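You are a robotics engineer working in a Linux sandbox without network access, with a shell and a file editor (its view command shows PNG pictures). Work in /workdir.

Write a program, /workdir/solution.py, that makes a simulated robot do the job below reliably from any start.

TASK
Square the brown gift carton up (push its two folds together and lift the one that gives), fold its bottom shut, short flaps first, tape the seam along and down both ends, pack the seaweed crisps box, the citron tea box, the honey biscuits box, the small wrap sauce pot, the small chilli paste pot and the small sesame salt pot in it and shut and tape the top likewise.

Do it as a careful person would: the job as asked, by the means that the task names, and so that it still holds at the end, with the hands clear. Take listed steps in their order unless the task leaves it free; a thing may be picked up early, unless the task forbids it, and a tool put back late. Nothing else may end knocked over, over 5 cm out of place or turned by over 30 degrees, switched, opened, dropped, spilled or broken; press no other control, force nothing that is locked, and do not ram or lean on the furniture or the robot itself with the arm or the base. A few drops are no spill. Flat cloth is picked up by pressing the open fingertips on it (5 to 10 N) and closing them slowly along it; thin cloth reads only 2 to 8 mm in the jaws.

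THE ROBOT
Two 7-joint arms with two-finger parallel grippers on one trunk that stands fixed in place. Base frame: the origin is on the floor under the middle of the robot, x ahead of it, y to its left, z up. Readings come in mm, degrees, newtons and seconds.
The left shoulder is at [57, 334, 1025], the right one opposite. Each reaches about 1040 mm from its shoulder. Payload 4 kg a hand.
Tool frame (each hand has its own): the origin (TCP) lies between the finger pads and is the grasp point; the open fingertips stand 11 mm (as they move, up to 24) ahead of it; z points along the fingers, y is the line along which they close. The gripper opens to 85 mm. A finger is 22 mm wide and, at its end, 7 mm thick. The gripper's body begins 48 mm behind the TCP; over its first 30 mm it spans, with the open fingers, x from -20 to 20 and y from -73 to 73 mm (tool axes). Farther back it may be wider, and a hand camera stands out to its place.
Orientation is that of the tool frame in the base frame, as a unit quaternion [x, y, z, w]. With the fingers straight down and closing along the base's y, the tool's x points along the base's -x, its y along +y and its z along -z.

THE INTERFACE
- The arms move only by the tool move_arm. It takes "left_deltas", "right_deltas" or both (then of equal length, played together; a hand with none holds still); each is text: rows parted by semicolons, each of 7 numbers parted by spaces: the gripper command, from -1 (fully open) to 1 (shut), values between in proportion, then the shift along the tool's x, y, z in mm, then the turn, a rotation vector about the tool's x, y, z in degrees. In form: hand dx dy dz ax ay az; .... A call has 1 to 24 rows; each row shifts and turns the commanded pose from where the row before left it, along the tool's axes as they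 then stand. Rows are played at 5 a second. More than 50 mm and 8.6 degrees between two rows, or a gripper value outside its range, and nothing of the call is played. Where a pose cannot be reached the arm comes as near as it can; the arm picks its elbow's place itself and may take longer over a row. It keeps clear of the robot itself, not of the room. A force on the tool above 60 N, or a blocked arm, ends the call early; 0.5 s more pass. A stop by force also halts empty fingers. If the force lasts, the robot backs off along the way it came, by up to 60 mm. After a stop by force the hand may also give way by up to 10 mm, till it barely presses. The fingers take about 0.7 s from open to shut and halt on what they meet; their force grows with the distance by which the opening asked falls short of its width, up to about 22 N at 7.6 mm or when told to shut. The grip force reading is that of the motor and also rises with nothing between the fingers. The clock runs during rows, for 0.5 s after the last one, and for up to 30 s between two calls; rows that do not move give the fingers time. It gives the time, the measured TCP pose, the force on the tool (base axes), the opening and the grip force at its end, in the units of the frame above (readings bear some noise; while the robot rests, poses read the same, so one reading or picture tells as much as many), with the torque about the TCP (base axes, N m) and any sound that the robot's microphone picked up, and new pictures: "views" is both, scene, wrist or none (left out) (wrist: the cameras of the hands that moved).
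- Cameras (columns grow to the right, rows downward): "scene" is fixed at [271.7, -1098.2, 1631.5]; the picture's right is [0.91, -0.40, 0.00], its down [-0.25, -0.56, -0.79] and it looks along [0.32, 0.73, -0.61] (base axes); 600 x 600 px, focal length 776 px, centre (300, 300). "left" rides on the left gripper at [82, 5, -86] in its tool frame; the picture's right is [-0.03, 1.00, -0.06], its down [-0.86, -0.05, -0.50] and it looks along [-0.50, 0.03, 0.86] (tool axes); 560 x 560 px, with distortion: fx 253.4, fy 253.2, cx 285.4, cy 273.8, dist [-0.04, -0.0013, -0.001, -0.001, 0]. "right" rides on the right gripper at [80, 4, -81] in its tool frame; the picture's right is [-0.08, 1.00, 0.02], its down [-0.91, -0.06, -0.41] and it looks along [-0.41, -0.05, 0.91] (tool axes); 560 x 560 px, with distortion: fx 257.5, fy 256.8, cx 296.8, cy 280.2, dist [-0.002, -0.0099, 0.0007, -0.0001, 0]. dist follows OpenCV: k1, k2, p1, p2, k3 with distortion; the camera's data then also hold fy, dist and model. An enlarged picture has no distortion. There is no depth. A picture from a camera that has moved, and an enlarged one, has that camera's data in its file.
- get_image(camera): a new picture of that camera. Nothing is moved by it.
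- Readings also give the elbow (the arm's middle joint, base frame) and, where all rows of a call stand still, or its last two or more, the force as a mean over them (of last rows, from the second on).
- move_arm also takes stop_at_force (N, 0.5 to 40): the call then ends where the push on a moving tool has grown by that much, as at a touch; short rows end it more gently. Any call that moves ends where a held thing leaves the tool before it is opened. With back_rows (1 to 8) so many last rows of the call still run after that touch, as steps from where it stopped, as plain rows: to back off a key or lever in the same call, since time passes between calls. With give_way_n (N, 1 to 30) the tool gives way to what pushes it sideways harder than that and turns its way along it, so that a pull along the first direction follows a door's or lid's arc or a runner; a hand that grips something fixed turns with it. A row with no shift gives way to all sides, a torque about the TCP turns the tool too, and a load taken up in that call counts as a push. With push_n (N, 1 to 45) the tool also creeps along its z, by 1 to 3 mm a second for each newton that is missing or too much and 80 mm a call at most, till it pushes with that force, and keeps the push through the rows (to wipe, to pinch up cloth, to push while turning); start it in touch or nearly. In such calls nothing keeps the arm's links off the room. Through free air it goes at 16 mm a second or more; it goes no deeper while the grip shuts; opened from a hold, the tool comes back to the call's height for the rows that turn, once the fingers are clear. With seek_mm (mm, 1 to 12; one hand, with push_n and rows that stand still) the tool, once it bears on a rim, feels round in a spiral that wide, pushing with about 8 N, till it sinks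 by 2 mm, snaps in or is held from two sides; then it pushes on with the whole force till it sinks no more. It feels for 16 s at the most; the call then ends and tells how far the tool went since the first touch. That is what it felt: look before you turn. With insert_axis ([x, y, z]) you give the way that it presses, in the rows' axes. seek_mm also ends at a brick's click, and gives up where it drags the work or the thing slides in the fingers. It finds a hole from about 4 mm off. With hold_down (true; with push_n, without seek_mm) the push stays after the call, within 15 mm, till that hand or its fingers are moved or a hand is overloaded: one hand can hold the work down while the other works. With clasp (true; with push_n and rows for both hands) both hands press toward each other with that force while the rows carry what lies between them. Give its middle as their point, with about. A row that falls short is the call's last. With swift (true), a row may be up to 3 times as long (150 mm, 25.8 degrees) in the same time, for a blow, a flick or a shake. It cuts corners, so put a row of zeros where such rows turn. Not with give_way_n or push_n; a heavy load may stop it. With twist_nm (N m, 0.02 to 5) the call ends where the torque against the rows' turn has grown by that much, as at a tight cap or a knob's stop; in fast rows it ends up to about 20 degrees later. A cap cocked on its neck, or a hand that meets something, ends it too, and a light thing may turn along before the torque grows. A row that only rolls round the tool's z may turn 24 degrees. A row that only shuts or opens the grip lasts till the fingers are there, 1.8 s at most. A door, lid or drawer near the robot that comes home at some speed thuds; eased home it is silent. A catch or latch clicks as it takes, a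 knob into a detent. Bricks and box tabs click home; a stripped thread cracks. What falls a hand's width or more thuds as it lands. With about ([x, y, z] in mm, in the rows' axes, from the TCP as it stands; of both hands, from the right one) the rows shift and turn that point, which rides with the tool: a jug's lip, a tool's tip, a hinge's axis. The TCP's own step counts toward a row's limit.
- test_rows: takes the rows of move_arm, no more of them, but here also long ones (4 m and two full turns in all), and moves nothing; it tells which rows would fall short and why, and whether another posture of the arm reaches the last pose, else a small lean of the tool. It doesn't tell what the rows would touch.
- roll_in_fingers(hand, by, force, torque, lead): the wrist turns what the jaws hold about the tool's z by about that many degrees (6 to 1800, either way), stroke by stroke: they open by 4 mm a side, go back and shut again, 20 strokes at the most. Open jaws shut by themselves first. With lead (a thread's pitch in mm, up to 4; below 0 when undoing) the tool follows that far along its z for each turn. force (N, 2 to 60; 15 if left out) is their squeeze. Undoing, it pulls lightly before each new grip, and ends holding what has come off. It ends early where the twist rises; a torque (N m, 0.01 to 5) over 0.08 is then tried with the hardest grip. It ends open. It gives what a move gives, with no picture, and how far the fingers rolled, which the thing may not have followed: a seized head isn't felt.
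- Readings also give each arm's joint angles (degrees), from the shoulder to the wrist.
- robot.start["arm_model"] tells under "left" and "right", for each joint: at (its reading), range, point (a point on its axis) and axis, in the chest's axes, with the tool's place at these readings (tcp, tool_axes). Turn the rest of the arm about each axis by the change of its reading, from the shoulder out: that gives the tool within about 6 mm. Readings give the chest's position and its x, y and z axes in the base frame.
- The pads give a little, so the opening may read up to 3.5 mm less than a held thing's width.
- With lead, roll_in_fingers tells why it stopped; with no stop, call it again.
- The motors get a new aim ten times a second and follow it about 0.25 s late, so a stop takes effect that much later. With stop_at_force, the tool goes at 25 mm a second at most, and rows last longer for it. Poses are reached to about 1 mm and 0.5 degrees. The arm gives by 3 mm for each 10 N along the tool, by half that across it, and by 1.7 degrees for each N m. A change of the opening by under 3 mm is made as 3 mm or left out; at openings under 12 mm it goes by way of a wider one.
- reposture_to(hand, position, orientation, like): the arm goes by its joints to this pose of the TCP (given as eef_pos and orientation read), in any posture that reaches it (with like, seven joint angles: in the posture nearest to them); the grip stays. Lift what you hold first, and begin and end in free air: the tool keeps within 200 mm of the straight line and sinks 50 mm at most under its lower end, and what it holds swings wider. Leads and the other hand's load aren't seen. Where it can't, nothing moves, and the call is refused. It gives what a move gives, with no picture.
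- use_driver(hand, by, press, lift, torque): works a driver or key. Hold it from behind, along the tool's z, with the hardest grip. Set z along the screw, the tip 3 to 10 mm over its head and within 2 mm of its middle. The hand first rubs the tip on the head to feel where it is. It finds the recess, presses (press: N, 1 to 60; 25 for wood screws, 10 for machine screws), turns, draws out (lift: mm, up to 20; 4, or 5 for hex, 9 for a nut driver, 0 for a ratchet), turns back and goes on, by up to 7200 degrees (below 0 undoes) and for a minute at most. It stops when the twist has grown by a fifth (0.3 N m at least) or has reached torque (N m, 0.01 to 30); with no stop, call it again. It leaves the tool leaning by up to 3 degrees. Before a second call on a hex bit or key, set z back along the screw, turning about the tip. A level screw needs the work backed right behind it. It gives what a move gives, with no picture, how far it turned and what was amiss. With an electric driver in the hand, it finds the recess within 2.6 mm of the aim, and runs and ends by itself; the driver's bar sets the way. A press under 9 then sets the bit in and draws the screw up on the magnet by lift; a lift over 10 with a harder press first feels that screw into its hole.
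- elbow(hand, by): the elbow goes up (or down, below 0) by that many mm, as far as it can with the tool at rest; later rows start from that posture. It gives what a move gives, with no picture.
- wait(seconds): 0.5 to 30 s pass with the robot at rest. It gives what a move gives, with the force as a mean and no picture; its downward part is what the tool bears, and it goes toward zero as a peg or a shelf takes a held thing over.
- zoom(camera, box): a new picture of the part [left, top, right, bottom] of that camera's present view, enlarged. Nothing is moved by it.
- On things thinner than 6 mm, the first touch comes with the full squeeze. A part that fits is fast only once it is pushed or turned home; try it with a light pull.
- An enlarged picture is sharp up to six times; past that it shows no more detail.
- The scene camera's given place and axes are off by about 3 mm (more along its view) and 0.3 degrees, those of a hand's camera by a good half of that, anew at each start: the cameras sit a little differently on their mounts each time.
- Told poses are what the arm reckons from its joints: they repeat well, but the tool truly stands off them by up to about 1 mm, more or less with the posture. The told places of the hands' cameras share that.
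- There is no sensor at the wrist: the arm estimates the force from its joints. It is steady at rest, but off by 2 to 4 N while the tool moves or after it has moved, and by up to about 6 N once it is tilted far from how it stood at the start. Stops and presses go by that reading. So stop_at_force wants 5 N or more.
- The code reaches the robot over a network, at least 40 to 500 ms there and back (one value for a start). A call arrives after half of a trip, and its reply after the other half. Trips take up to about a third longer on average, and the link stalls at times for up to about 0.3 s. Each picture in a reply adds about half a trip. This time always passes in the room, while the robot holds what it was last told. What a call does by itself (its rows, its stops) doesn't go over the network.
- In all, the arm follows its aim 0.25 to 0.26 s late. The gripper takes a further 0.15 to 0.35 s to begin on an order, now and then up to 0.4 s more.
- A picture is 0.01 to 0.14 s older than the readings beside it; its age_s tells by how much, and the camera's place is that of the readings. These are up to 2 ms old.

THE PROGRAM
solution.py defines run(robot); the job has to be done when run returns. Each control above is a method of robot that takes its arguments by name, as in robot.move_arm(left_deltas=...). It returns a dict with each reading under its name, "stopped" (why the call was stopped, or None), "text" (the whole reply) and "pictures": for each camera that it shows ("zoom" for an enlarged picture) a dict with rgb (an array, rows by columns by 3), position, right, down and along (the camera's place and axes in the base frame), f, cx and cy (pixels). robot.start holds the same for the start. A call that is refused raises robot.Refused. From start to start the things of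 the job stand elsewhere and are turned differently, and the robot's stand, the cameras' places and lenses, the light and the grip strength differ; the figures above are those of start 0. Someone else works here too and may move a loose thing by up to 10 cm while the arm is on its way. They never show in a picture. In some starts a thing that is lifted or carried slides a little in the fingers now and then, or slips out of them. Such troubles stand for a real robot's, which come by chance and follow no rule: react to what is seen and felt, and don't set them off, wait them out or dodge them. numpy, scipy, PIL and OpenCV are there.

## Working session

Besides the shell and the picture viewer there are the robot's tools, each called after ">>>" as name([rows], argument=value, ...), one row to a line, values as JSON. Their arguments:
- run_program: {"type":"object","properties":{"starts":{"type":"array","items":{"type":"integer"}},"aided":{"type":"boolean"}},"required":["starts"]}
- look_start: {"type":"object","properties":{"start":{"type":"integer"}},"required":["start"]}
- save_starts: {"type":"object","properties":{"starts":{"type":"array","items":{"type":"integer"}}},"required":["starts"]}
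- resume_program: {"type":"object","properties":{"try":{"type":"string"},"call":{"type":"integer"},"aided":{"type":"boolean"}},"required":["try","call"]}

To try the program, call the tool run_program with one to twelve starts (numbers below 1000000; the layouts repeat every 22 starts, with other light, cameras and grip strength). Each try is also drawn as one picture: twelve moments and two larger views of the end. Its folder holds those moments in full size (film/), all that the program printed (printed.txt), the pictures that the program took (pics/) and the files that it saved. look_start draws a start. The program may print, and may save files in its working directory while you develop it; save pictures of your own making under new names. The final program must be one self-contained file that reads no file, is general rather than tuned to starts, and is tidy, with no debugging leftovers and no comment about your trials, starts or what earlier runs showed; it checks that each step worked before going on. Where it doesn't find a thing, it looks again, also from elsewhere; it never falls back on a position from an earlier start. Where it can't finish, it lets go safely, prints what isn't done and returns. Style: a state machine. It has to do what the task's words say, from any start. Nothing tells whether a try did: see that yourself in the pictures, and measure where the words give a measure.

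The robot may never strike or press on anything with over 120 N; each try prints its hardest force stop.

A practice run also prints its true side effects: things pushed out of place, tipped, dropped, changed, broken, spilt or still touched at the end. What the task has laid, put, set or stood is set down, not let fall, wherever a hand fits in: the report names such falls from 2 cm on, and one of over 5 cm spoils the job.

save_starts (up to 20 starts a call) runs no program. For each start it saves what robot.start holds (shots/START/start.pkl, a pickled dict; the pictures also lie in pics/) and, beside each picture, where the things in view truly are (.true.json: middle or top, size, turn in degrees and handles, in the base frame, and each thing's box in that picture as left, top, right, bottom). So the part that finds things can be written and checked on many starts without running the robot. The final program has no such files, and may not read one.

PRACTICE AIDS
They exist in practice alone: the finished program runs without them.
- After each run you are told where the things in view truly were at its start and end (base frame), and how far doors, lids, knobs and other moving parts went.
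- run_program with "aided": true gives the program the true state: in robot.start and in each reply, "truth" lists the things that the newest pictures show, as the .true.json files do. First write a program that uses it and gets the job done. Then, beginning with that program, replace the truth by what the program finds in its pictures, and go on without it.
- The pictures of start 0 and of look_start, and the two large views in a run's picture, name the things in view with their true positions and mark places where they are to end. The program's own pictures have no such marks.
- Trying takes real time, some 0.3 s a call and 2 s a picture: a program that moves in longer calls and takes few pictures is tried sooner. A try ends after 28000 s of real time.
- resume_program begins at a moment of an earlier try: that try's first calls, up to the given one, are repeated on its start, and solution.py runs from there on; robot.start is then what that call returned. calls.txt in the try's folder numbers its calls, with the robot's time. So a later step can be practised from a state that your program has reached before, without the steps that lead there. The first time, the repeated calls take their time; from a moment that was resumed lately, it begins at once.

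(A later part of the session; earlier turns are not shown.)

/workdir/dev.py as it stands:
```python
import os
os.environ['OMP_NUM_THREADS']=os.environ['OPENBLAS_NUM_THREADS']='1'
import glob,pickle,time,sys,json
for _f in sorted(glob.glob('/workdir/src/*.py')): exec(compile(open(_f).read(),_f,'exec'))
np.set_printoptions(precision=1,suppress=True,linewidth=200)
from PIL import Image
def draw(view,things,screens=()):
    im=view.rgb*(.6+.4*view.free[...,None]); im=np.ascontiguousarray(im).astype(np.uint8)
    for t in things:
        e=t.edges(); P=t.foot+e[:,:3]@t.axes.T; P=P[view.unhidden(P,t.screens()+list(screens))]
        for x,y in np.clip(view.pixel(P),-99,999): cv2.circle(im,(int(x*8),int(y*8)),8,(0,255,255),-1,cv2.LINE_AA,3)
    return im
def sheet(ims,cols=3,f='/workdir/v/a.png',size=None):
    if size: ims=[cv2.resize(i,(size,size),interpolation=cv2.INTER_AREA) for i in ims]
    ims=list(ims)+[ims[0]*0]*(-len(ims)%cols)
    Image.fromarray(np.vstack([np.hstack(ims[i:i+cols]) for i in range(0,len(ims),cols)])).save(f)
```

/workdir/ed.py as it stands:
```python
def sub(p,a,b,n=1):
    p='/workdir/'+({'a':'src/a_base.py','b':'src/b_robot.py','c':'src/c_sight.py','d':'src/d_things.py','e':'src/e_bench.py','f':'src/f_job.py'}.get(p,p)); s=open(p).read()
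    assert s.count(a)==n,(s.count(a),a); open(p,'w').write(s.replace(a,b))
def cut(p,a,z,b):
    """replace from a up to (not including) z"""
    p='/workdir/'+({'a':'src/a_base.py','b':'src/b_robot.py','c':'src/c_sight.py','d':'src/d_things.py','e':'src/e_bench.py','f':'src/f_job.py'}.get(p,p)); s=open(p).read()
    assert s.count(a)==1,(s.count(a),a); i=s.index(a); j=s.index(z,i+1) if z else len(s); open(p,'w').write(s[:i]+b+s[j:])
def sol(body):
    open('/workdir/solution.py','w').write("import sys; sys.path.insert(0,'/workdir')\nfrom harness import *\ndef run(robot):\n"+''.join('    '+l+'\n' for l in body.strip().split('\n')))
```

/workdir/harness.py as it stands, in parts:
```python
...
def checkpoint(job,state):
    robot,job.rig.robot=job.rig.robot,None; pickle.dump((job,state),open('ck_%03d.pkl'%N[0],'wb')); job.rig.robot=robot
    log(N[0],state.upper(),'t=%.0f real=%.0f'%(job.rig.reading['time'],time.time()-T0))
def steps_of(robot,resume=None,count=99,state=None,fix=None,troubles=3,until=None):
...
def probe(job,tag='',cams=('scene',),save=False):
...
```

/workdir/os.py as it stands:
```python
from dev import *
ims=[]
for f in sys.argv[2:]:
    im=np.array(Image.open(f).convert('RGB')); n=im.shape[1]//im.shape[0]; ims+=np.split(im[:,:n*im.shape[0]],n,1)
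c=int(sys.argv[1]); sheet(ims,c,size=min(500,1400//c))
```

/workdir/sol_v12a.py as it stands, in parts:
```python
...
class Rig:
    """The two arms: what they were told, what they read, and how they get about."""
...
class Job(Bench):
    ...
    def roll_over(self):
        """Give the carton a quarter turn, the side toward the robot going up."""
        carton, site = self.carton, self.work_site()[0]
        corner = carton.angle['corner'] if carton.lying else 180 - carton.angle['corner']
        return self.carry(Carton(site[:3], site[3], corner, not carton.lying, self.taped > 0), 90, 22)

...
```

View /workdir/runs/077_start110/film.png

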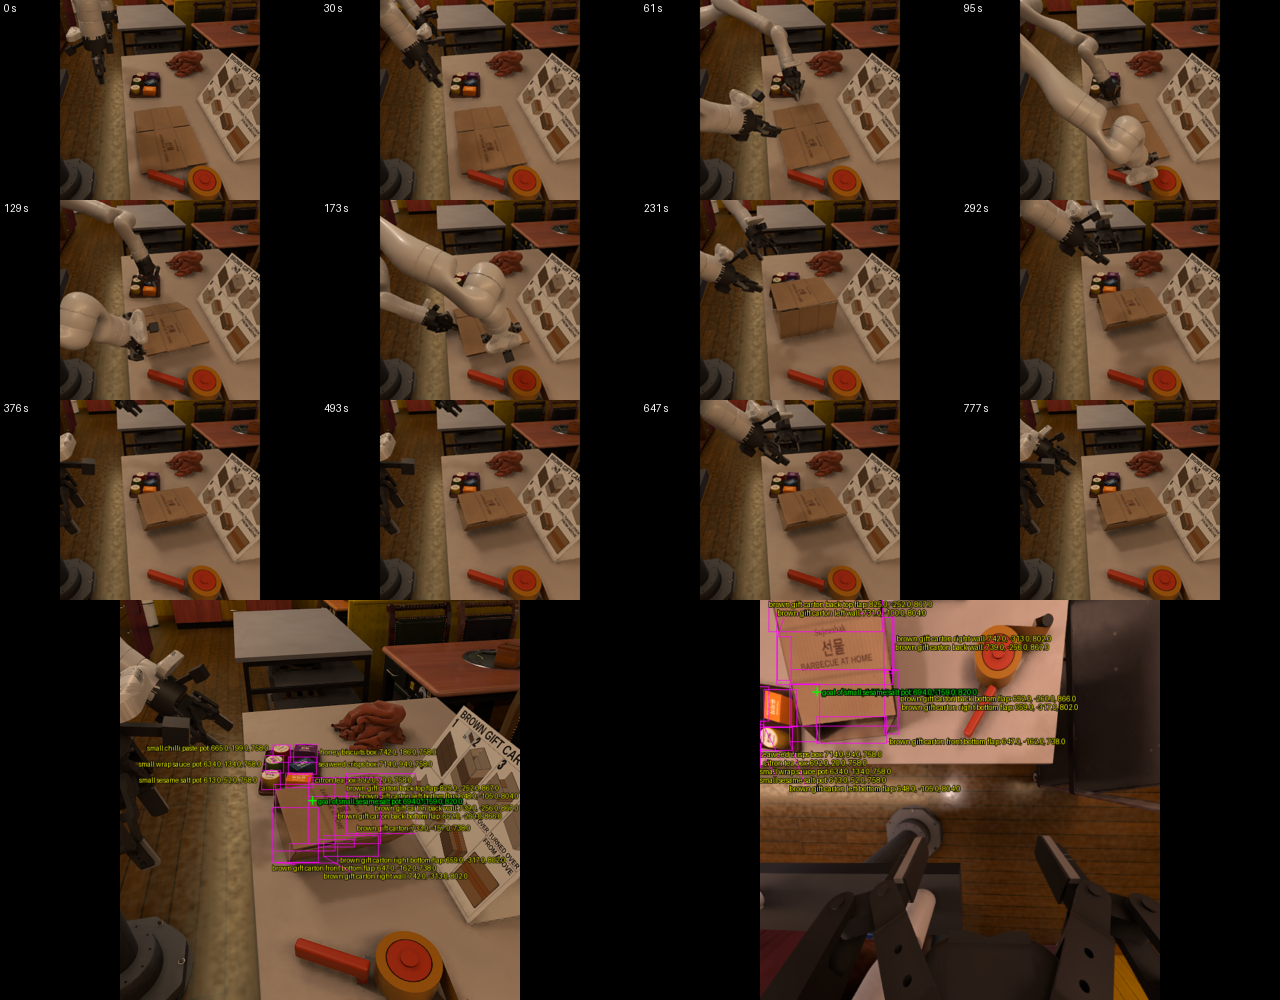

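```bash
cd /workdir && sed -n 110,330p src/f_job.py; sed -n 195,360p src/d_things.py; ls runs/077_start110/pics | grep png | head -40 | tr '\n' ' '
```

```text
        choices, others = {}, None
        for hand in HANDS[::-1]:
            choices[hand] = self.plan(hand, way, ((hand,), (20, 35, 45), (30, 0, 60)), solids, others=others)
            self.reach(hand, way(*choices[hand]), 0, alone=hand == 'right')
            others = rig.balls(hand)
        self.confirm(flat, *HANDS)
        paths = {hand: way(*choices[hand]) for hand in HANDS}
        self.guesses = [slid(1)] + [slid(1).opened(corner) for corner in (6, 16) if isinstance(flat, SlackCarton)]
        self.slides += 1
        rig.move({hand: paths[hand][1:2] for hand in HANDS})
        for hand in HANDS:
            rig.bear(hand, -UP, 4)
            paths[hand] = [shifted(pose, rig.aim[hand][0] - paths[hand][1][0]) for pose in paths[hand]]
        rig.move({hand: paths[hand][2:-1] for hand in HANDS}, step=6, rest=2)
        rig.move({hand: paths[hand][-1:] for hand in HANDS}, step=10)
        return 'inspect'

    def draw_gun_aside(self):
        """Slide the tape gun a little away from the carton; it goes back to its place after the taping."""
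        rig, carton, grip = self.rig, self.carton, Gun.grip(25)
        self.grasp_gun(grip)
        home = self.gun
        aside = moved(home, home.foot + 35 * carton.axes[:, 0], home.yaw + np.clip(carton.yaw + 90 - home.yaw, -20, 20))
        rig.go('right', aside.way_down(grip, self.cant, short=True)[1], step=4, twist=2)
        self.gun, self.gun_home = moved(aside, aside.at(-6, 0, 0), aside.yaw), home
        self.let_gun_go()
        return 'inspect'

    def drift(self):
        """How far the carton is best moved along while it opens, to have room and reach for squaring it."""
        flat, drifts = self.carton, steps(-90, 50, 10)
        places = np.array([(*flat.at(drift, 0, 0), flat.yaw) for drift in drifts])
        overhang = [(-185 - out, y, 0.87 * out, CARD) for out in (15, 30, 45, 60) for y in steps(-126, 126, 30)]
        fingers = carried(hand_balls(0), *fold_pose(FlatCarton((0, 0, 0), 0), 'left', FOLD_LEANS[1], FOLD_GAP))
        halo = at_places(np.vstack([overhang, fingers, (205, -15, 70, 30), (-275, -50, 35, 5)]), places)
        merit = 2 * np.minimum(gap_to_solids(halo, self.solids(flat, self.table)) - 20, 0) - 0.01 * np.abs(drifts)
        merit += np.minimum(self.inward(at_places([(15, -116, 0, 0)], places))[:, 0] - 18, 0)
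        return drifts[np.argmax(merit - 0.2 * self.strain('left', [(-70, -375, 190)], places))] * flat.axes[:, 0]

    def open_up(self):
        """Push the two folds together, and lift the right one as it gives."""
        rig, flat, drift = self.rig, self.carton, self.drift()

        def way(hand, lean):
            poses = [shifted(fold_pose(flat, hand, lean, FOLD_GAP), height * UP) for height in (90, 14)]
            for corner in (2, 4, 6, 8, 11, 14, 18, 22, *range(27, 73, 5)):
                squeeze = np.interp(corner, (2, 8, 22, 40), (21, 21, 9, 4))
                offset = np.interp(corner, (22, 72), (0, 1)) * drift + (hand == 'right') * swung(flat, corner)
                poses.append(shifted(fold_pose(flat, hand, lean, -squeeze), offset))
            return poses

        leans, solids = {}, self.solids(flat, self.table)
        for hand in HANDS[::-1]:
            leans[hand] = self.plan(hand, way, ((hand,), FOLD_LEANS), solids, wanted=8)[1]
            self.reach(hand, way(hand, leans[hand]), 0, alone=hand == 'right')
        self.confirm(flat, *HANDS, rise=True)
        paths, errors = {hand: way(hand, leans[hand]) for hand in HANDS}, {}
        rig.move({hand: paths[hand][1:2] for hand in HANDS}, step=15)
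        for hand, (slope, height) in FOLD_CONTACT.items():
            sunk = paths[hand][1][0][2] - rig.touch(hand, -35 * UP)[0][2]
            errors[hand] = 14 + height - 22 * sind(slope) - sunk
            paths[hand] = [shifted(pose, errors[hand] * UP) for pose in paths[hand]]
            rig.go(hand, shifted(paths[hand][1], -13.5 * UP))
        if abs(errors['left'] - errors['right']) > 4.5:
            raise Trouble('a hand came down on something else than the table')
        error = flat.foot[2] + np.mean(list(errors.values())) - self.table.foot[2]
        flat.foot[2] = self.table.foot[2]
        for thing in filter(None, [*self.things(), self.gun_home]):
            thing.foot = thing.foot + error * UP
        self.guesses = [moved(flat, flat.foot + drift, flat.yaw).opened(corner) for corner in (24, 14, 34)]
        rig.move({hand: paths[hand][2:10] for hand in HANDS}, step=3)
        rig.move({hand: paths[hand][10:] for hand in HANDS}, step=8, rest=10)
        back = [shifted(paths['right'][-1], swung(flat, corner) - swung(flat, 72)) for corner in range(67, 26, -5)]
        rig.go('right', *back, shifted(back[-1], 12 * flat.axes[:, 0]), shifted(back[-1], 12 * flat.axes[:, 0] + 90 * UP), step=12)
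        rig.shift('left', -11 * flat.axes[:, 0])
        rig.shift('left', 110 * UP)
        return 'inspect'

    def square_up(self):
        """The creases spring back by half, so pin the carton by its lowest flap and bend them far past square."""
        rig, carton = self.rig, self.carton
        first = carton.angle['corner']

        def pin(tilt, swing, roll):
            toward = heading(carton.yaw - 90 + swing)
            pose = touching(carton.flat().at(-40, -116, CARD), leaning(toward, tilt, roll), -UP)
            return [shifted(pose, 90 * toward + 60 * UP), shifted(pose, 35 * toward + 14 * UP), shifted(pose, 8 * UP), pose]

        def pushed(lean, corner):
            flat = carton.flat()
            down = -flat.axes @ (cosd(max(corner, 70)), 0, sind(max(corner, 70)))
            return shifted(fold_pose(flat, 'right', lean), swung(flat, corner) + 14 * down)

        def push(lean):
            start = shifted(pushed(lean, first), 18 * carton.axes[:, 0])
            return [shifted(start, 90 * UP), start] + [pushed(lean, corner) for corner in steps(first + 5, 138, 6)]

        try:
            if first < 13 or self.inward(carton.flat().at(-40, -116, 0)) < -8:
                raise Trouble('the carton cannot be pinned where it lies')
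            lean, = self.plan('right', push, (FOLD_LEANS,), self.solids(carton))
            self.reach('right', push(lean), 0, others=rig.swept('left', pin(58, -25, 270)))
            others = rig.swept('right', push(lean), rig.posture('right'))
            rising = [solid for corner in steps(first, 138, 6) for solid in carton.flat().opened(corner).sides('left', 'right', 'far')[1::3]]
            ranges = (58, 52, 64, 70), (-10, -25, 5, -40), (270, 90)
            choice = self.plan('left', pin, ranges, self.solids(carton, self.table) + rising, wanted=9, others=others)
        except Trouble:
            if first > 42:
                raise
            self.carton = SlackCarton(carton)
            return 'make_room'
        self.reach('left', pin(*choice), 0, alone=False, others=others)
        self.confirm(carton, *HANDS, correct=False)
        rig.go('left', *pin(*choice)[1:3], step=15)
        rig.bear('left', -UP, 6)
        self.guesses = [carton.flat().opened(corner) for corner in (86, 74, 62, 50, 10)]
        rig.go('right', *push(lean)[1:5], step=16, rest=2)
        self.expect('right', push(lean)[4], 'the carton does not open any further')
        swing_back = [pushed(lean, corner) for corner in steps(135, 66, 6)]
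        rig.go('right', *push(lean)[5:], step=16, rest=5)
        rig.go('right', *swing_back, *swing_back[::-1], pushed(lean, 139), step=16, rest=10)
        rig.go('right', *swing_back, shifted(swing_back[-1], 80 * UP), step=16)
        rig.go('left', *pin(*choice)[2::-1], step=15)
        return 'inspect'

    # ---- turning the carton

    def work_site(self):
        """A place near the carton with room all round, which both arms reach well, and how much better it is than its own."""
        here = np.append(self.carton.foot, self.carton.yaw)
        places = np.vstack([places_round(self.carton, 130, 10, steps(-90, -70, 5)), here])
        hands = [(172 * s, y, 62, 36) for s in (-1, 1) for y in (-50, 0, 40)] + [(195 * s, -50, 25, 8) for s in (-1, 1)]
        body = [(x, y, z, 10) for x in steps(-108, 108, 54) for y, z in ((-126, 10), (0, 10), (126, 10), (160, 130))]
        solids = self.solids(self.carton, self.table, self.gun) + (self.gun_home or self.gun).solids()
        merit = 1.5 * np.minimum(gap_to_solids(at_places(hands + body, places), solids) - 18, 0)
        merit += 2 * np.minimum(self.inward(at_places([(-108, -84, 0, 0), (108, -84, 0, 0)], places)).min(1) - 35, 0)
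        merit -= 0.4 * self.strain('left', [(-390, 17, 230), (-300, 0, 420), (-100, -200, 430)], places)
        merit -= 0.4 * self.strain('right', [(370, 30, 300), (-400, -280, 220), (-80, 0, 520), (0, -280, 410)], places)
        merit -= norm((places - here) * (0.02, 0.02, 0, 0.05)) + 2 * np.maximum(np.abs(places[:, 3] + 80) - 10, 0)
        best = merit[:-1].argmax()
        return places[best], merit[best] - merit[-1]

    def roll_over(self):
        """Give the carton a quarter turn, the side toward the robot going up."""
        carton, site = self.carton, self.work_site()[0]
        corner = carton.angle['corner'] if carton.lying else 180 - carton.angle['corner']
        return self.carry(Carton(site[:3], site[3], corner, not carton.lying, self.taped > 0), 90, 22)

    def bring_back(self):
        """Move a carton that has been pushed away to where it can be worked on."""
        site = self.work_site()[0]
        return self.carry(moved(self.carton, site[:3], site[3]), 0, 9)

    def carry(self, after, roll, height):
        """Clasp the carton between the hands, lift it, roll it and set it down in its new place."""
        rig, before = self.rig, self.carton

        def clasp(hand, rise, stance, lean, share, lift, gap):
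            cone, facing = stance
            middle = before.foot + share * (after.foot - before.foot)
            middle[2] += before.height() * cosd(share * roll) + after.height() * sind(share * roll) + lift
            body = turn(UP, before.yaw + share * (after.yaw - before.yaw)) @ turn(X, -share * roll)
            toward = turn(X, -lean - 0.6 * (90 - roll)) @ -Y
            tool = frame(-SIDE[hand] * X * cosd(cone) - toward * sind(cone), facing * toward)
            return middle + body @ ((SIDE[hand] * (108.5 + gap), 0, rise) - tool @ (11 * facing, 0, fingertip(30))), body @ tool

        def way(*choice):
            stages = [(0, 70, 45), (0, 0, 14), (0, 0, -8), *[(share, height, -8) for share in np.linspace(0, 1, 10)],
                      (1, 0, -8), (1, 0, 12), (1, 70, 35)]
            return [clasp(*choice, *stage) for stage in stages]

        plans = []
        for rise in (0, 16):
            ranges = (rise,), ((35, 1), (42, 1), (48, 1), (48, -1), (55, -1)), (15, 5, 25, -5)
            plans.append([rig.best(hand, way, ((hand,), *ranges), self.solids(before), 30) for hand in HANDS])
            if min(merit for _, merit in plans[-1]) > -12:
                break
        plan = max(plans, key=lambda plan: plan[0][1] + plan[1][1])
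        merit = min(plan[0][1], plan[1][1])
        if merit < -45 and not self.gun_home:
            return 'draw_gun_aside'
        if merit < WORST_MERIT:
            raise Trouble('the hands have no room or reach to carry the carton')
        for choice, _ in plan[::-1]:
            self.reach(choice[0], way(*choice), 30, alone=choice[0] == 'right')
        self.confirm(before, *HANDS, correct=False)
        self.guesses = [after]
        for part, step in ((slice(1, 2), 15), (slice(2, 3), 4), (slice(3, -3), 10), (slice(-3, -1), 4), (slice(-1, None), 15)):
            rig.move({choice[0]: way(*choice)[part] for choice, _ in plan}, step=step, twist=4)
        return 'inspect'

    # ---- folding the flaps

    def combing(self, side, along, tilt, roll):
        """Poses in which the open hand folds a flap with one finger, to end astride of it and the opposite one."""
        carton, poses = self.carton, []
        out = -carton.on_flap(side, 0, 0)[1]
        crease = np.cross(UP, out)
        axes = leaning(-crease, tilt, roll)
        corner = axes @ (-11 * np.clip(axes[2, 0] * 99, -1, 1), 0, fingertip(85)) + 42.5 * out
        last = 64 if side in SHORT_FLAPS else 39
        for angle in np.linspace(carton.angle[side], 90, 10):
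            radius = np.interp(angle, (0, 70), (62, last))
            poses.append((carton.on_flap(side, angle, radius)[0] + along * crease - corner, axes))
        return [shifted(poses[0], 90 * UP + 20 * out), shifted(poses[0], 20 * out)] + poses

    def fold_short_flaps(self):
        """Each hand folds one, so that the pushes cancel; the right hand then keeps both down."""
        rig, carton = self.rig, self.carton

        def poking(tilt, swing, roll):
            axes, poses = leaning(heading(carton.yaw + 180 + swing), tilt, roll), []
            for angle in np.linspace(carton.angle['left'], 90, 10):
                point, push = carton.on_flap('left', angle, np.interp(angle, (40, 90), (62, 42)))
                poses.append(touching(point + 15 * carton.axes[:, 1], axes, push))
            return [shifted(poses[0], 70 * UP - 70 * carton.axes[:, 0]), shifted(poses[0], -16 * carton.axes[:, 0])] + poses

        solids = self.solids(carton) + carton.sides(*LONG_FLAPS)
        right = self.plan('right', self.combing, (('right',), (15,), (8, 15, 2), (0, 180)), solids, width=85)
        self.reach('right', self.combing(*right), 85)

    def balls(self):
        return np.array([(*(18 * heading(a) + z * UP), 9) for a in range(0, 360, 45) for z in (9, 27)])

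    def edges(self):
        return circle((0, 0, 36), 27, spacing=3)


class FlatCarton(Thing):
    """The folded carton: x runs from its left fold to its right one, y toward its top flaps."""
    NAME, RADIUS, BLUR = 'flat carton', 230, 8

    def shape(self):
        return [block((0, 0, 6), (370, 252, 12))]

    def screens(self):
        return []

    def edges(self):
        parts = [line((-185, -42, 6), (-185, 42, 6)), line((185, -45, 12), (185, 45, 12))]
        for s in (-1, 1):
            parts.append(line((-182.5, 45 * s, 7), (-182.5, 123 * s, 7), (-27.5, 123 * s, 12.5), (-27.5, 45 * s, 12.5)))
            parts.append(line((-22.5, 47 * s, 12.5), (-22.5, 126.5 * s, 12.5), (182.5, 126.5 * s, 12.5), (182.5, 47 * s, 12.5)))
        return np.vstack(parts)

    def opened(self, corner):
        """The carton as it would lie if it were opened to this angle, its lowest wall staying put."""
        return Carton(self.at(80 * cosd(corner) - 80, 0, 0), self.yaw, corner)


class SlackCarton(FlatCarton):
    """A carton that stands only a little open, to be pressed down and handled like a flat one."""

    def __init__(self, carton):
        super().__init__(carton.flat().foot, carton.yaw)
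        self.body = FlatCarton((0, 0, 0), 0).opened(carton.angle['corner'])

    def shape(self):
        return self.body.solids()

    def screens(self):
        return self.solids()

    def edges(self):
        return self.body.edges() + (*self.body.foot, 0, 0, 0)


class Carton(Thing):
    """The opened carton: x runs from its left wall to its right one.

    It stands with its working end up, or lies with that end toward the robot. Its angles are that of its
    corners and those of the flaps at the working end (0 is open, 90 shut); sealed says that this end has
    been taped, floored that the other one has.
    """
    NAME, RADIUS, SURE = 'carton', 190, 0.22

    def __init__(self, foot, yaw, corner=90, lying=True, floored=False):
        super().__init__(foot, yaw)
        self.lying, self.floored, self.sealed = lying, floored, False
        self.angle = dict.fromkeys(SHORT_FLAPS + LONG_FLAPS, 0)
        self.angle['corner'] = corner

    def flat(self):
        return FlatCarton(self.at(80 - 80 * cosd(self.angle['corner']), 0, 0), self.yaw)

    def height(self):
        """Height of the middle of the four walls."""
        if self.lying:
            return 80 * sind(self.angle['corner']) + CARD
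        return 47 if self.floored else 126

    def middle(self):
        return self.at(0, 0, self.height())

    def top(self, x=0, y=0, z=0):
        """A point measured from the middle of the standing carton's shut upper end."""
        return self.at(x, y, self.height() + 47 + z)

    def slot(self, number):
        """A good at its place in the carton: a row of pots, and a row of boxes on top of them."""
        layer, index = divmod(number, 3)
        kind, spacing = ((Pot, 61), (Box, 60))[layer]
        return kind(self.at((0, -1, 1)[index] * spacing, 0, (1, 2, 2)[index] * CARD + layer * Pot.HEIGHT), self.yaw + 90)

    def wall(self, side):
        """Middle, outward normal, length and height of a wall, measured from the middle of the four."""
        across, sign = heading(self.angle['corner']), 1 if side in ('right', 'far') else -1
        if side in SHORT_FLAPS:
            normal = sign * np.array([across[1], -across[0], 0])
            return sign * 105 * X + normal * CARD / 2, normal, 160, 83.2
        return sign * (80 * across + Y * CARD / 2), sign * Y, 210, 90.6

    def on_flap(self, side, angle, radius):
        """A point on the middle line of an upper flap's outer face, and the way that folds the flap."""
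        middle, normal, _, height = self.wall(side)
        out, face = UP * cosd(angle) - normal * sind(angle), normal * cosd(angle) + UP * sind(angle)
        return self.middle() + self.axes @ (middle + UP * height / 2 + radius * out + face * CARD / 2), -self.axes @ face

    def panels(self, side):
        """A wall, its flap at the working end and its flap at the other end."""
        middle, normal, length, height = self.wall(side)
        along = np.array([-normal[1], normal[0], 0])
        solids = [block(middle, (CARD, length, height), np.column_stack([normal, along, UP]))]
        for end, angle in ((UP, self.angle[side]), (-UP, 90 * self.floored)):
            out, face = end * cosd(angle) - normal * sind(angle), normal * cosd(angle) + end * sind(angle)
            solids.append(block(middle + end * height / 2 + out * FLAP / 2, (CARD, length - 5, FLAP), np.column_stack([face, along, out])))
        return placed(solids, self.height() * UP, np.column_stack([X, UP, -Y]) if self.lying else np.eye(3))

    def shape(self):
        return [solid for side in SHORT_FLAPS + LONG_FLAPS for solid in self.panels(side)]

    def edges(self):
        """The edges of the panels, but for creases that lie too flat to show."""
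        if self.sealed:
            top, across = (self.height() + 47) * UP, heading(self.angle['corner'])
            corners = np.array([107 * x * X + 82 * y * across for x, y in ((1, 1), (1, -1), (-1, -1), (-1, 1), (1, 1))])
            return np.vstack([line(*corners * 1.016), line(*corners + top), *[line(p * 1.01, p * 1.01 + top) for p in corners[1:]],
                              *[line(top + (-108, y, 1), top + (108, y, 1)) for y in (-25, 25)]])
        parts = []
        for side in SHORT_FLAPS + LONG_FLAPS:
            wall, *flaps = self.panels(side)
            edges = outline(wall, 13)
            height = (edges[:, :3] - wall.centre) @ wall.axes[:, 2] / wall.half[2]
            parts.append(edges[((height < 0.99) | (self.angle[side] > 25)) & ((height > -0.99) | self.floored)])
            for flap in flaps:
                edges = outline(flap)
                parts.append(edges[(edges[:, :3] - flap.centre) @ flap.axes[:, 2] > 1 - FLAP / 2])
        return np.vstack(parts)

    def sides(self, *sides):
        return placed([solid for side in sides for solid in self.panels(side)], self.foot, self.axes)

    def balls(self):
        points = np.vstack([outline(solid, 38) for solid in self.shape()])[::4, :3]
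        return np.column_stack([points, np.full(len(points), CARD)])

    def refine(self, views):
        for swing in (15, 4, 2):
            self.tune(views, 'corner', self.angle['corner'] + np.linspace(-swing, swing, 9), max(swing / 5, 1))
            for side in SHORT_FLAPS + LONG_FLAPS:
                if self.angle[side] < 85:
                    step = swing / 2 if self.angle[side] > 12 else min(swing / 2, 2)
                    self.tune(views, side, self.angle[side] + step * np.array([0, -1, 1, -2, 2]), max(step / 3, 1.2))
            self.settle(views, (max(swing / 5, 1), 1))

    def tape_contrast(self, views):
        """For spots along the seam and down both ends, how much they differ in colour from the card on either side."""
        spots = [((x, 0), (8, 0), UP) for x in steps(-92, 92, 21)]
        spots += [((108.5 * s, -depth), (0, 2), s * self.axes[:, 0]) for s in (-1, 1) for depth in (14, 30, 50)]
        for middle, spread, normal in spots:
            rows, contrasts = np.linspace(np.subtract(middle, spread), np.add(middle, spread), 7), [0]
            points = np.array([[self.top(x, y + dy, z) for x, z in rows for dy in steps(-10, 10, 2)] for y in (0, -43, 43)])
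            for view in views:
                if unit(view.eye - points[0, 0]) @ normal > 0.15:
                    colours = np.median(np.log(view.read(view.rgb, points) + 5), 1)
                    contrasts.append(norm(colours[1:] - colours[0]).min())
            yield max(contrasts)

    def let_go(self):
        """Flaps that nothing holds spring back by about half; short ones stay down under a long one."""
        covered = max(self.angle[side] for side in LONG_FLAPS) > 25
        for side in () if self.sealed else LONG_FLAPS if covered else SHORT_FLAPS:
            self.angle[side] *= 0.58 if self.angle[side] > 59 else 1


000_left.png 000_right.png 000_scene.png 004_zoom.png 006_zoom.png 011_zoom.png 013_zoom.png 016_zoom.png 023_zoom.png 024_zoom.png 037_zoom.png 040_zoom.png 048_zoom.png 049_zoom.png 071_zoom.png 076_zoom.png 085_zoom.png 086_zoom.png 104_zoom.png 110_zoom.png 122_zoom.png 123_zoom.png 128_zoom.png 131_zoom.png 133_zoom.png 136_zoom.png 139_zoom.png 145_zoom.png 150_zoom.png 152_zoom.png 154_zoom.png 157_zoom.png 160_zoom.png 166_zoom.png 171_zoom.png 173_zoom.png 175_zoom.png 177_zoom.png 181_zoom.png 186_zoom.png 
```

```bash
cd /workdir && ./py os.py 3 runs/077_start110/pics/{104,110,122,123,128,131}_zoom.png; sed -n 100,126p runs/077_start110/calls.txt | cut -c1-220
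```

```text
100 265.4 s reposture_to
101 265.6 s zoom
102 272.1 s reposture_to
103 272.2 s zoom
104 275.8 s reposture_to
105 275.9 s zoom
106 284.7 s reposture_to
107 286.4 s reposture_to
108 286.5 s zoom
109 291.9 s reposture_to
110 294.5 s reposture_to
111 299.6 s reposture_to
112 301.2 s reposture_to
113 301.3 s zoom
114 316.0 s reposture_to
115 318.7 s reposture_to
116 322.8 s reposture_to
117 322.9 s zoom
118 326.8 s reposture_to
119 327.0 s zoom
120 331.5 s reposture_to
121 331.6 s zoom
122 335.2 s reposture_to
123 335.4 s zoom
124 344.3 s reposture_to
125 346.0 s reposture_to
126 346.1 s zoom
```

View /workdir/v/a.png

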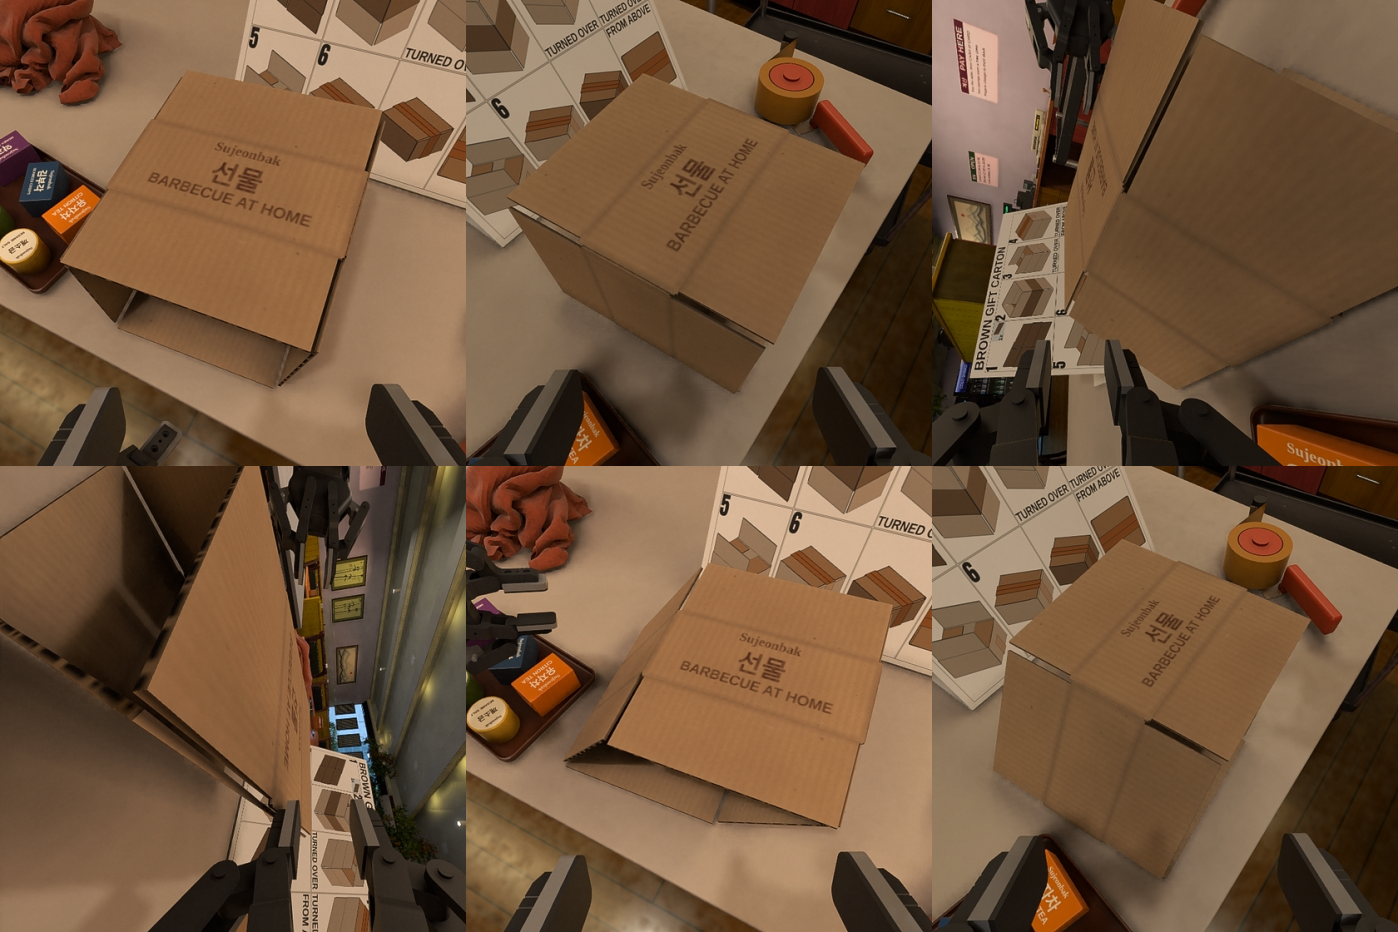

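```bash
cd /workdir && sed -n 78,100p runs/077_start110/calls.txt | tr '\n' ';'; ls runs/077_start110 runs/077_start110/film; sed -n 150,393p src/b_robot.py
```

```text
78 203.0 s reposture_to;79 205.1 s reposture_to;80 205.2 s zoom;81 207.2 s move_arm;82 213.3 s reposture_to;83 219.6 s reposture_to;84 222.1 s reposture_to;85 222.2 s zoom;86 231.3 s move_arm;87 233.9 s reposture_to;88 235.7 s reposture_to;89 239.3 s reposture_to;90 242.9 s reposture_to;91 244.8 s move_arm;92 249.4 s reposture_to;93 249.5 s zoom;94 249.7 s zoom;95 252.2 s move_arm;96 255.3 s reposture_to;97 258.8 s reposture_to;98 258.9 s zoom;99 260.9 s move_arm;100 265.4 s reposture_to;runs/077_start110:
calls.txt
film
film.png
pics
printed.txt
solution.py

runs/077_start110/film:
00_0s.png
01_30s.png
02_61s.png
03_95s.png
04_129s.png
05_173s.png
06_231s.png
07_292s.png
08_376s.png
09_493s.png
10_647s.png
11_777s.png

    def balls(self, hand):
        return self.arm[hand].balls(self.posture(hand), self.hand(hand))[0]

    def swept(self, hand, poses, seeds=None):
        """Balls that fill the arm all along the poses."""
        way = self.arm[hand].follow(poses, seeds)[0][0]
        picks = np.unique(np.linspace(0, len(way) - 1, 6).astype(int))
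        return self.arm[hand].balls(way[picks], self.hand(hand)).reshape(-1, 4)

    def move(self, paths, step=25, twist=7, rest=0, stop_at_force=None):
        """Lead the hands through their lists of poses, by at most step and twist a row.

        With stop_at_force it tells whether the move ended at a touch; any other early end is a Trouble.
        """
        filled = fill_in([[self.aim[h]] + list(path) for h, path in paths.items()], step, twist)
        paths = {hand: path + path[-1:] * rest for hand, path in zip(paths, filled)}
        while any(paths.values()):
            arguments = {hand + '_deltas': self.rows(hand, path[:24]) for hand, path in paths.items()}
            reply = self.call('move_arm', **arguments, **({'stop_at_force': stop_at_force} if stop_at_force else {}))
            why, played = reply['stopped'] or ('out of reach' in reply['text'] and 'a pose was out of reach'), 24
            if why:
                touched, aims = 'as was asked' in why, dict(self.aim)
                self.aim.update({h: self.pose(h) for h in (paths if touched else HANDS)})
                if touched:
                    return True
                self.heed(why, [h for h in HANDS if h + ' hand' in why])
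                played, count = int(re.search(r'\d+|$', why).group() or 24), max(map(len, paths.values()))
                paths = {hand: paths.get(hand, [aims[hand]] * count) for hand in HANDS}
                played = min(played, count - 1)
            paths = {hand: path[played:] for hand, path in paths.items()}
        return False

    def heed(self, why, hands):
        """Raise a stop as a Trouble, unless fingers that only rested on something have lost touch with it."""
        if 'held thing' not in why:
            raise Trouble(why)
        for hand in hands:
            if len(self.load[hand]):
                self.load[hand] = NO_BALLS
                raise Trouble('the %s hand has lost what it held' % hand)

    def rows(self, hand, poses):
        """The text that leads the hand's aim through the poses."""
        changes = map(pose_change, [self.aim[hand]] + poses, poses)
        self.aim[hand] = poses[-1]
        return ';'.join(' '.join('%.4f' % value for value in (1 - self.opening[hand] / 42.5, *shift, *spin)) for shift, spin in changes)

    def go(self, hand, *poses, **options):
        return self.move({hand: poses}, **options)

    def shift(self, hand, offset, **options):
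        return self.go(hand, shifted(self.aim[hand], offset), **options)

    def touch(self, hand, offset, force=7):
        """Feel along the offset; gives the pose at the touch."""
        if not self.shift(hand, offset, step=2.5, stop_at_force=force):
            raise Trouble('the %s hand felt nothing where it should have' % hand)
        return self.pose(hand)

    def creep(self, hand, pose):
        """Go to the pose, but stop short at anything that is in the way."""
        if self.go(hand, pose, step=5, stop_at_force=9):
            raise Trouble('the %s hand met something on its way' % hand)

    def bear(self, hand, push, depth, point=np.zeros(3), loose=False):
        """Push on till the tool is held back by that depth, at about a newton a millimetre, or a loose thing slides."""
        held = -np.inf
        for _ in range(7):
            before, held = held, -self.lag(hand, point) @ push
            if abs(depth - held) < 1 or loose and 0.6 * depth < held < before + 0.2 < depth:
                return
            self.shift(hand, (depth - held) * push, step=3)
        if held < 0.6 * depth:
            raise Trouble('the %s hand finds nothing to press on' % hand)

    def jaws(self, **widths):
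        widths = {h: width for h, width in widths.items() if abs(width - self.opening[h]) > 0.5}
        if widths:
            self.opening.update(widths)
            self.move({h: [self.aim[h]] for h in widths})

    def nip(self, hand, width):
        """Close lightly on something frail: much more than a millimetre under its width the jaws would crush it."""
        for squeeze in (0.7, 0.8, 0.9, 1, 1, 1.1):
            self.jaws(**{hand: width + 4})
            self.jaws(**{hand: width - squeeze})
            if self.grip_force(hand) > 0.65:
                return True
        return False

    def grip_force(self, hand):
        """The mean of a few readings; a single one is too noisy for a light grip."""
        return np.mean([self.call('wait', seconds=0.5)[hand + '_gripper_force'] for _ in range(3)])

    def squeeze(self, hand, width, by):
        """Ask for less than the width; tells whether the fingers were halted near it."""
        self.jaws(**{hand: width - by})
        return abs(self.width(hand) - width) < max(5.5, by - 15)

    def room(self, hand, postures, solids):
        """The arm's distances from each solid, the trunk and the other arm: a column for each posture."""
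        balls = self.arm[hand].balls(postures, self.hand(hand))
        trunk = gap_to_solids(balls[:, 5:], [self.trunk]) + 20
        return np.vstack([gaps_to_solids(balls, solids), trunk, gap_to_balls(balls, self.balls(OTHER[hand])) - 10])

    def best(self, hand, way, ranges, solids, width=0, wanted=12, others=None, fussy=2):
        """The arguments for way() that give the clearest and easiest poses, and their merit (0 at best).

        Each range lists the values of one argument, the preferred ones first.
        """
        arm, rated = self.arm[hand], []
        balls = np.vstack([hand_balls(width), self.load[hand]])
        for ranked in product(*map(enumerate, ranges)):
            ranks, choice = zip(*ranked)
            poses = way(*choice)
            if max(map(arm.stretch, poses)) < 0:
                swept = carried(balls, *map(np.array, zip(*poses[:1] + fill_in([poses], 15, 10)[0])))
                gap = gap_to_solids(swept, solids).min()
                gap = gap if others is None else min(gap, gap_to_balls(swept, others).min() - 10)
                rated.append((2 * min(gap - wanted, 0) + 8 * min(gap, 0) - fussy * sum(ranks), choice, poses))
        winner = None, -np.inf
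        for merit, choice, poses in sorted(rated, key=lambda entry: -entry[0])[:25]:
            if merit > max(winner[1] + 1, -90):
                ways, ease = arm.follow(poses)
                if others is not None and ease[0] > 0:
                    ease = [min(e, gap_to_balls(arm.balls(w[::2], NO_BALLS), others).min() - 15) for w, e in zip(ways, ease)]
                merit += min(max(ease) - 18, 0)
                if max(ease) > 1 and merit > winner[1]:
                    winner = choice, merit
        return winner

    def approach(self, hand, poses, solids, others=None, then=None):
        """Bring the hand to the first pose, in a posture from which it can go through the others, and then on to more."""
        arm, now, plans = self.arm[hand], self.posture(hand), []
        ways, ease = arm.follow(poses)
        ways, ease = ways[ease > 0], ease[ease > 0]
        others = self.balls(OTHER[hand]) if others is None else others
        if len(ways):
            room = np.array([gap_to_balls(arm.balls(way[::2], NO_BALLS), others).min() for way in ways])
            elbow = np.array([arm.forward(way)[2][:, 3, 2].min() for way in ways])
            merit = np.minimum(ease, 22) + np.minimum(room, 70) / 2 + elbow / 40
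            merit -= (8 if len(self.load[hand]) else 2.5) * np.abs(ways[:, 0] - now).max(1) + np.abs(ways[:, 0, 4])
            if then:
                later, ease = arm.follow(then)
                merit += (np.minimum(ease, 22) - 12 * np.abs(ways[:, :1] - later[:, 0]).max(2)).max(1)
            for margin, i in product((30, 12), np.argsort(-merit)[:9:3]):
                way = self.free_way(hand, now, ways[i, 0], solids, margin)
                if way is not None:
                    detour = arm.detours(way) / (20 if len(self.load[hand]) else 60)
                    plans.append((merit[i] + margin / 3 - detour, way))
                    if detour < 16:
                        break
        if not plans:
            raise Trouble('the %s hand finds no free way to its work' % hand)
        self.travel(hand, max(plans, key=lambda plan: plan[0])[1], poses[0])

    def free_way(self, hand, start, goal, solids, margin):
        """Postures that lead from start to goal and keep the margin, except close to either end."""
        arm, ends = self.arm[hand], np.array([start, goal])
        room_at_ends = self.room(hand, ends, solids)

        def leg(a, b):
            return np.linspace(a, b, 3 + int(np.abs(a - b).max() / 0.06))

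        def clear(postures):
            needed = (room_at_ends[:, None] - 3 + 2 * margin * np.abs(postures[:, None] - ends).max(2)).min(2)
            return (self.room(hand, postures, solids) >= np.minimum(needed, margin)).all(0)

        shares, spread = np.resize((0.5, 0.5, 0.1, 0.9), 120)[:, None], np.linspace(0, 1, 120)[:, None]
        vias = start + shares * (goal - start) + 0.7 * spread * self.random.normal(size=(120, 7))
        over_the_line = np.hstack([1 - shares, shares]) @ arm.forward(ends)[0] + self.random.uniform(0, 200, (120, 1)) * UP
        vias = np.vstack([vias, arm.solve(vias, (over_the_line, arm.forward(vias)[1]), 4)[0]])
        vias = np.clip(vias, arm.low + 0.1, arm.high - 0.1)
        ways = np.hstack([np.linspace(start, vias, 6, axis=1), np.linspace(vias, goal, 6, axis=1)])
        vias = vias[np.argsort(arm.detours(ways) + 100 * norm(np.diff(ways, axis=1)).sum(1) + 150 * (np.arange(240) > 0))]
        firsts, lasts = [], []
        for via in vias[clear(vias)][:120]:
            first, last = clear(leg(start, via)).all(), clear(leg(via, goal)).all()
            if first and last:
                return np.vstack([leg(start, via)[:-1], leg(via, goal)])
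            firsts, lasts = firsts + [via] * int(first), lasts + [via] * int(last)
        for a, b in product(firsts[:6], lasts[:6]):
            if clear(leg(a, b)).all():
                return np.vstack([leg(start, a)[:-1], leg(a, b)[:-1], leg(b, goal)])
        return None

    def travel(self, hand, way, pose):
        """Go along a way of the joints to the pose; a piece that the robot refuses is halved."""
        tool, rotation = self.arm[hand].forward(way)[:2]
        tool[-1], rotation[-1] = pose
        here, stops = 0, list(self.waypoints(way, tool))
        while stops:
            i = stops[0]
            try:
                reply = self.call('reposture_to', hand=hand, position=tool[i].tolist(), like=np.degrees(way[i]).tolist(),
                                  orientation=Rotation.from_matrix(rotation[i]).as_quat().tolist())
                self.aim[hand] = self.pose(hand) if reply['stopped'] else (tool[i], rotation[i])
                if reply['stopped']:
                    self.heed(reply['stopped'], [hand])
                    continue
            except self.robot.Refused:
                if i - here > 3:
                    stops.insert(0, (here + i) // 2)
                    continue
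                self.go(hand, *zip(tool[here + 1:i + 1], rotation[here + 1:i + 1]))
            here = stops.pop(0)

    def swivel(self, hand):
        """Swing the elbow a little to the left; the tool stays where it is."""
        now = self.posture(hand)
        swung = self.arm[hand].solve(now + 0.5 * np.eye(7)[2:3], self.aim[hand], 10)[0]
        self.travel(hand, np.vstack([now, swung]), self.aim[hand])

    @staticmethod
    def waypoints(way, tool):
        """Cut a way into pieces that are straight for the joints and nearly so for the tool."""
        first = 0
        for i in range(2, len(way)):
            bend = np.abs(np.linspace(way[first], way[i], i + 1 - first) - way[first:i + 1]).max()
            stray = norm(np.linspace(tool[first], tool[i], i + 1 - first) - tool[first:i + 1]).max()
            sag = min(tool[first, 2], tool[i, 2]) - tool[first:i + 1, 2].min()
            if bend > 0.01 or stray > 140 or sag > 30:
                first = i - 1
                yield first
        yield len(way) - 1

    def view(self, hand, centre=None, radius=0, masked=True):
        """A picture from the hand's camera, enlarged to what lies within the radius of the centre."""
        lens = self.start['pictures'][hand]
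        box = [0, 0, *lens['rgb'].shape[1::-1]]
        if centre is not None:
            position, axes = self.pose(hand)
            start = Rotation.from_quat(self.start[hand + '_orientation']).as_matrix()
            ray = start @ axes.T @ (centre - position) + self.start[hand + '_eef_pos'] - lens['position']
            depth = max(ray @ lens['along'], 1)
            half = int(np.clip(lens['f'] * radius * norm(ray) / depth ** 2, 50, box[2] / 2))
            spot = lens['f'] * np.array([ray @ lens['right'], ray @ lens['down']]) / depth + (lens['cx'], lens['cy'])
            column, row = np.clip(spot, half, box[2] - half).astype(int).tolist()
            box = [column - half, row - half, column + half, row + half]
        picture = self.call('zoom', camera=hand, box=box)['pictures']['zoom']
        return View(picture, np.vstack([self.balls(h) for h in HANDS]) if masked else NO_BALLS)
```

```bash
cd /workdir && ./py - <<'EOF'
from ed import *
sol("""
job=steps_of(robot,until='roll_over')
c=Rig.call
def call(s,name,**k):
    r=c(s,name,**k)
    if name in('reposture_to','move_arm'): probe(job,name[:4]+str(k.get('hand')),save=True)
    return r
Rig.call=call
try: job.roll_over()
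except Trouble as e: log('FAILED',e)
Rig.call=c
checkpoint(job,'!roll_over')
""")
EOF
```

```text
(no output)
```

>>> run_program(starts=[110], aided=true)

```text
start 110: the program ran to its end; ended at 261 s after 114 calls; force stops 0; side effects: none; picture: runs/078_start110/film.png
truly, at the start (base frame, mm): brown gift carton middle [706.0, -230.0, 738.0], turned -92.0 degrees; seaweed crisps box middle [714.0, 94.0, 758.0], turned -153.0 degrees; brown gift carton inside top [667.0, -229.0, 820.0], turned -92.0 degrees; citron tea box middle [692.0, 20.0, 758.0], turned 162.0 degrees; honey biscuits box middle [742.0, 186.0, 758.0], turned 159.0 degrees; small wrap sauce pot middle [634.0, 134.0, 758.0], turned 110.0 degrees; small chilli paste pot middle [665.0, 199.0, 758.0], turned 37.0 degrees; small sesame salt pot middle [613.0, 52.0, 758.0], turned 158.0 degrees; brown gift carton left bottom flap middle [625.0, -202.0, 745.0], turned to 0.0 degrees (shut 90.0, open 0.0); brown gift carton front bottom flap middle [620.0, -227.0, 738.0], turned to 0.0 degrees (shut 90.0, open 0.0); goods tray middle [682.0, 112.0, 742.0], turned 169.0 degrees; brown gift carton back bottom flap middle [614.0, -387.0, 748.0], turned to 0.0 degrees (shut 90.0, open 0.0); brown gift carton right bottom flap middle [617.0, -412.0, 741.0], turned to -0.0 degrees (shut 90.0, open 0.0); brown gift carton left wall middle [707.0, -205.0, 745.0], turned to 2.0 degrees (shut 90.0, open 0.0); brown gift carton back wall middle [701.0, -390.0, 748.0], turned to 178.0 degrees (shut 90.0, open 0.0); brown gift carton right wall middle [700.0, -415.0, 741.0], turned to 2.0 degrees (shut 90.0, open 0.0)
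truly, at the end (base frame, mm): brown gift carton middle [579.0, -229.0, 863.0], turned -91.0 degrees; seaweed crisps box middle [714.0, 94.0, 758.0], turned -153.0 degrees; brown gift carton inside top [661.0, -230.0, 902.0], turned -91.0 degrees; citron tea box middle [692.0, 20.0, 758.0], turned 162.0 degrees; honey biscuits box middle [742.0, 186.0, 758.0], turned 159.0 degrees; small wrap sauce pot middle [634.0, 134.0, 758.0], turned 110.0 degrees; small chilli paste pot middle [665.0, 199.0, 758.0], turned 37.0 degrees; small sesame salt pot middle [613.0, 52.0, 758.0], turned 158.0 degrees; brown gift carton left bottom flap middle [663.0, -122.0, 945.0], turned to 0.0 degrees (shut 90.0, open 0.0); brown gift carton right bottom flap middle [659.0, -336.0, 945.0], turned to -0.0 degrees (shut 90.0, open 0.0); brown gift carton left wall middle [663.0, -122.0, 863.0], turned to 91.1 degrees (shut 90.0, open 0.0); brown gift carton right wall middle [659.0, -335.0, 863.0], turned to 91.1 degrees (shut 90.0, open 0.0); brown gift carton left top flap middle [663.0, -122.0, 780.0], turned to 0.0 degrees (shut 90.0, open 0.0); brown gift carton right top flap middle [659.0, -336.0, 780.0], turned to -0.0 degrees (shut 90.0, open 0.0); brown gift carton back bottom flap middle [743.0, -228.0, 949.0], turned to 0.0 degrees (shut 90.0, open 0.0); brown gift carton front bottom flap middle [579.0, -229.0, 949.0], turned to 0.0 degrees (shut 90.0, open 0.0)
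truly, parts that move: brown gift carton left bottom flap turns from 90 (shut) to 0 (open) degrees: 0 at the start, 0 to 0 on the way, 0 at the end; brown gift carton front bottom flap turns from 90 (shut) to 0 (open) degrees: 0 at the start, 0 to 0 on the way, 0 at the end; brown gift carton back bottom flap turns from 90 (shut) to 0 (open) degrees: 0 at the start, 0 to 0 on the way, 0 at the end; brown gift carton right bottom flap turns from 90 (shut) to 0 (open) degrees: -0 at the start, -0 to -0 on the way, -0 at the end; brown gift carton left wall turns from 90 (shut) to 0 (open) degrees: 2 at the start, 2 to 91.4 on the way, 91.1 at the end; brown gift carton back wall turns from 90 (shut) to 0 (open) degrees: 178 at the start, 45 to 178 on the way, 88.9 at the end; brown gift carton right wall turns from 90 (shut) to 0 (open) degrees: 2 at the start, 2 to 135 on the way, 91.1 at the end; brown gift carton right top flap turns from 90 (shut) to 0 (open) degrees: -0 at the start, -0 to -0 on the way, -0 at the end
```

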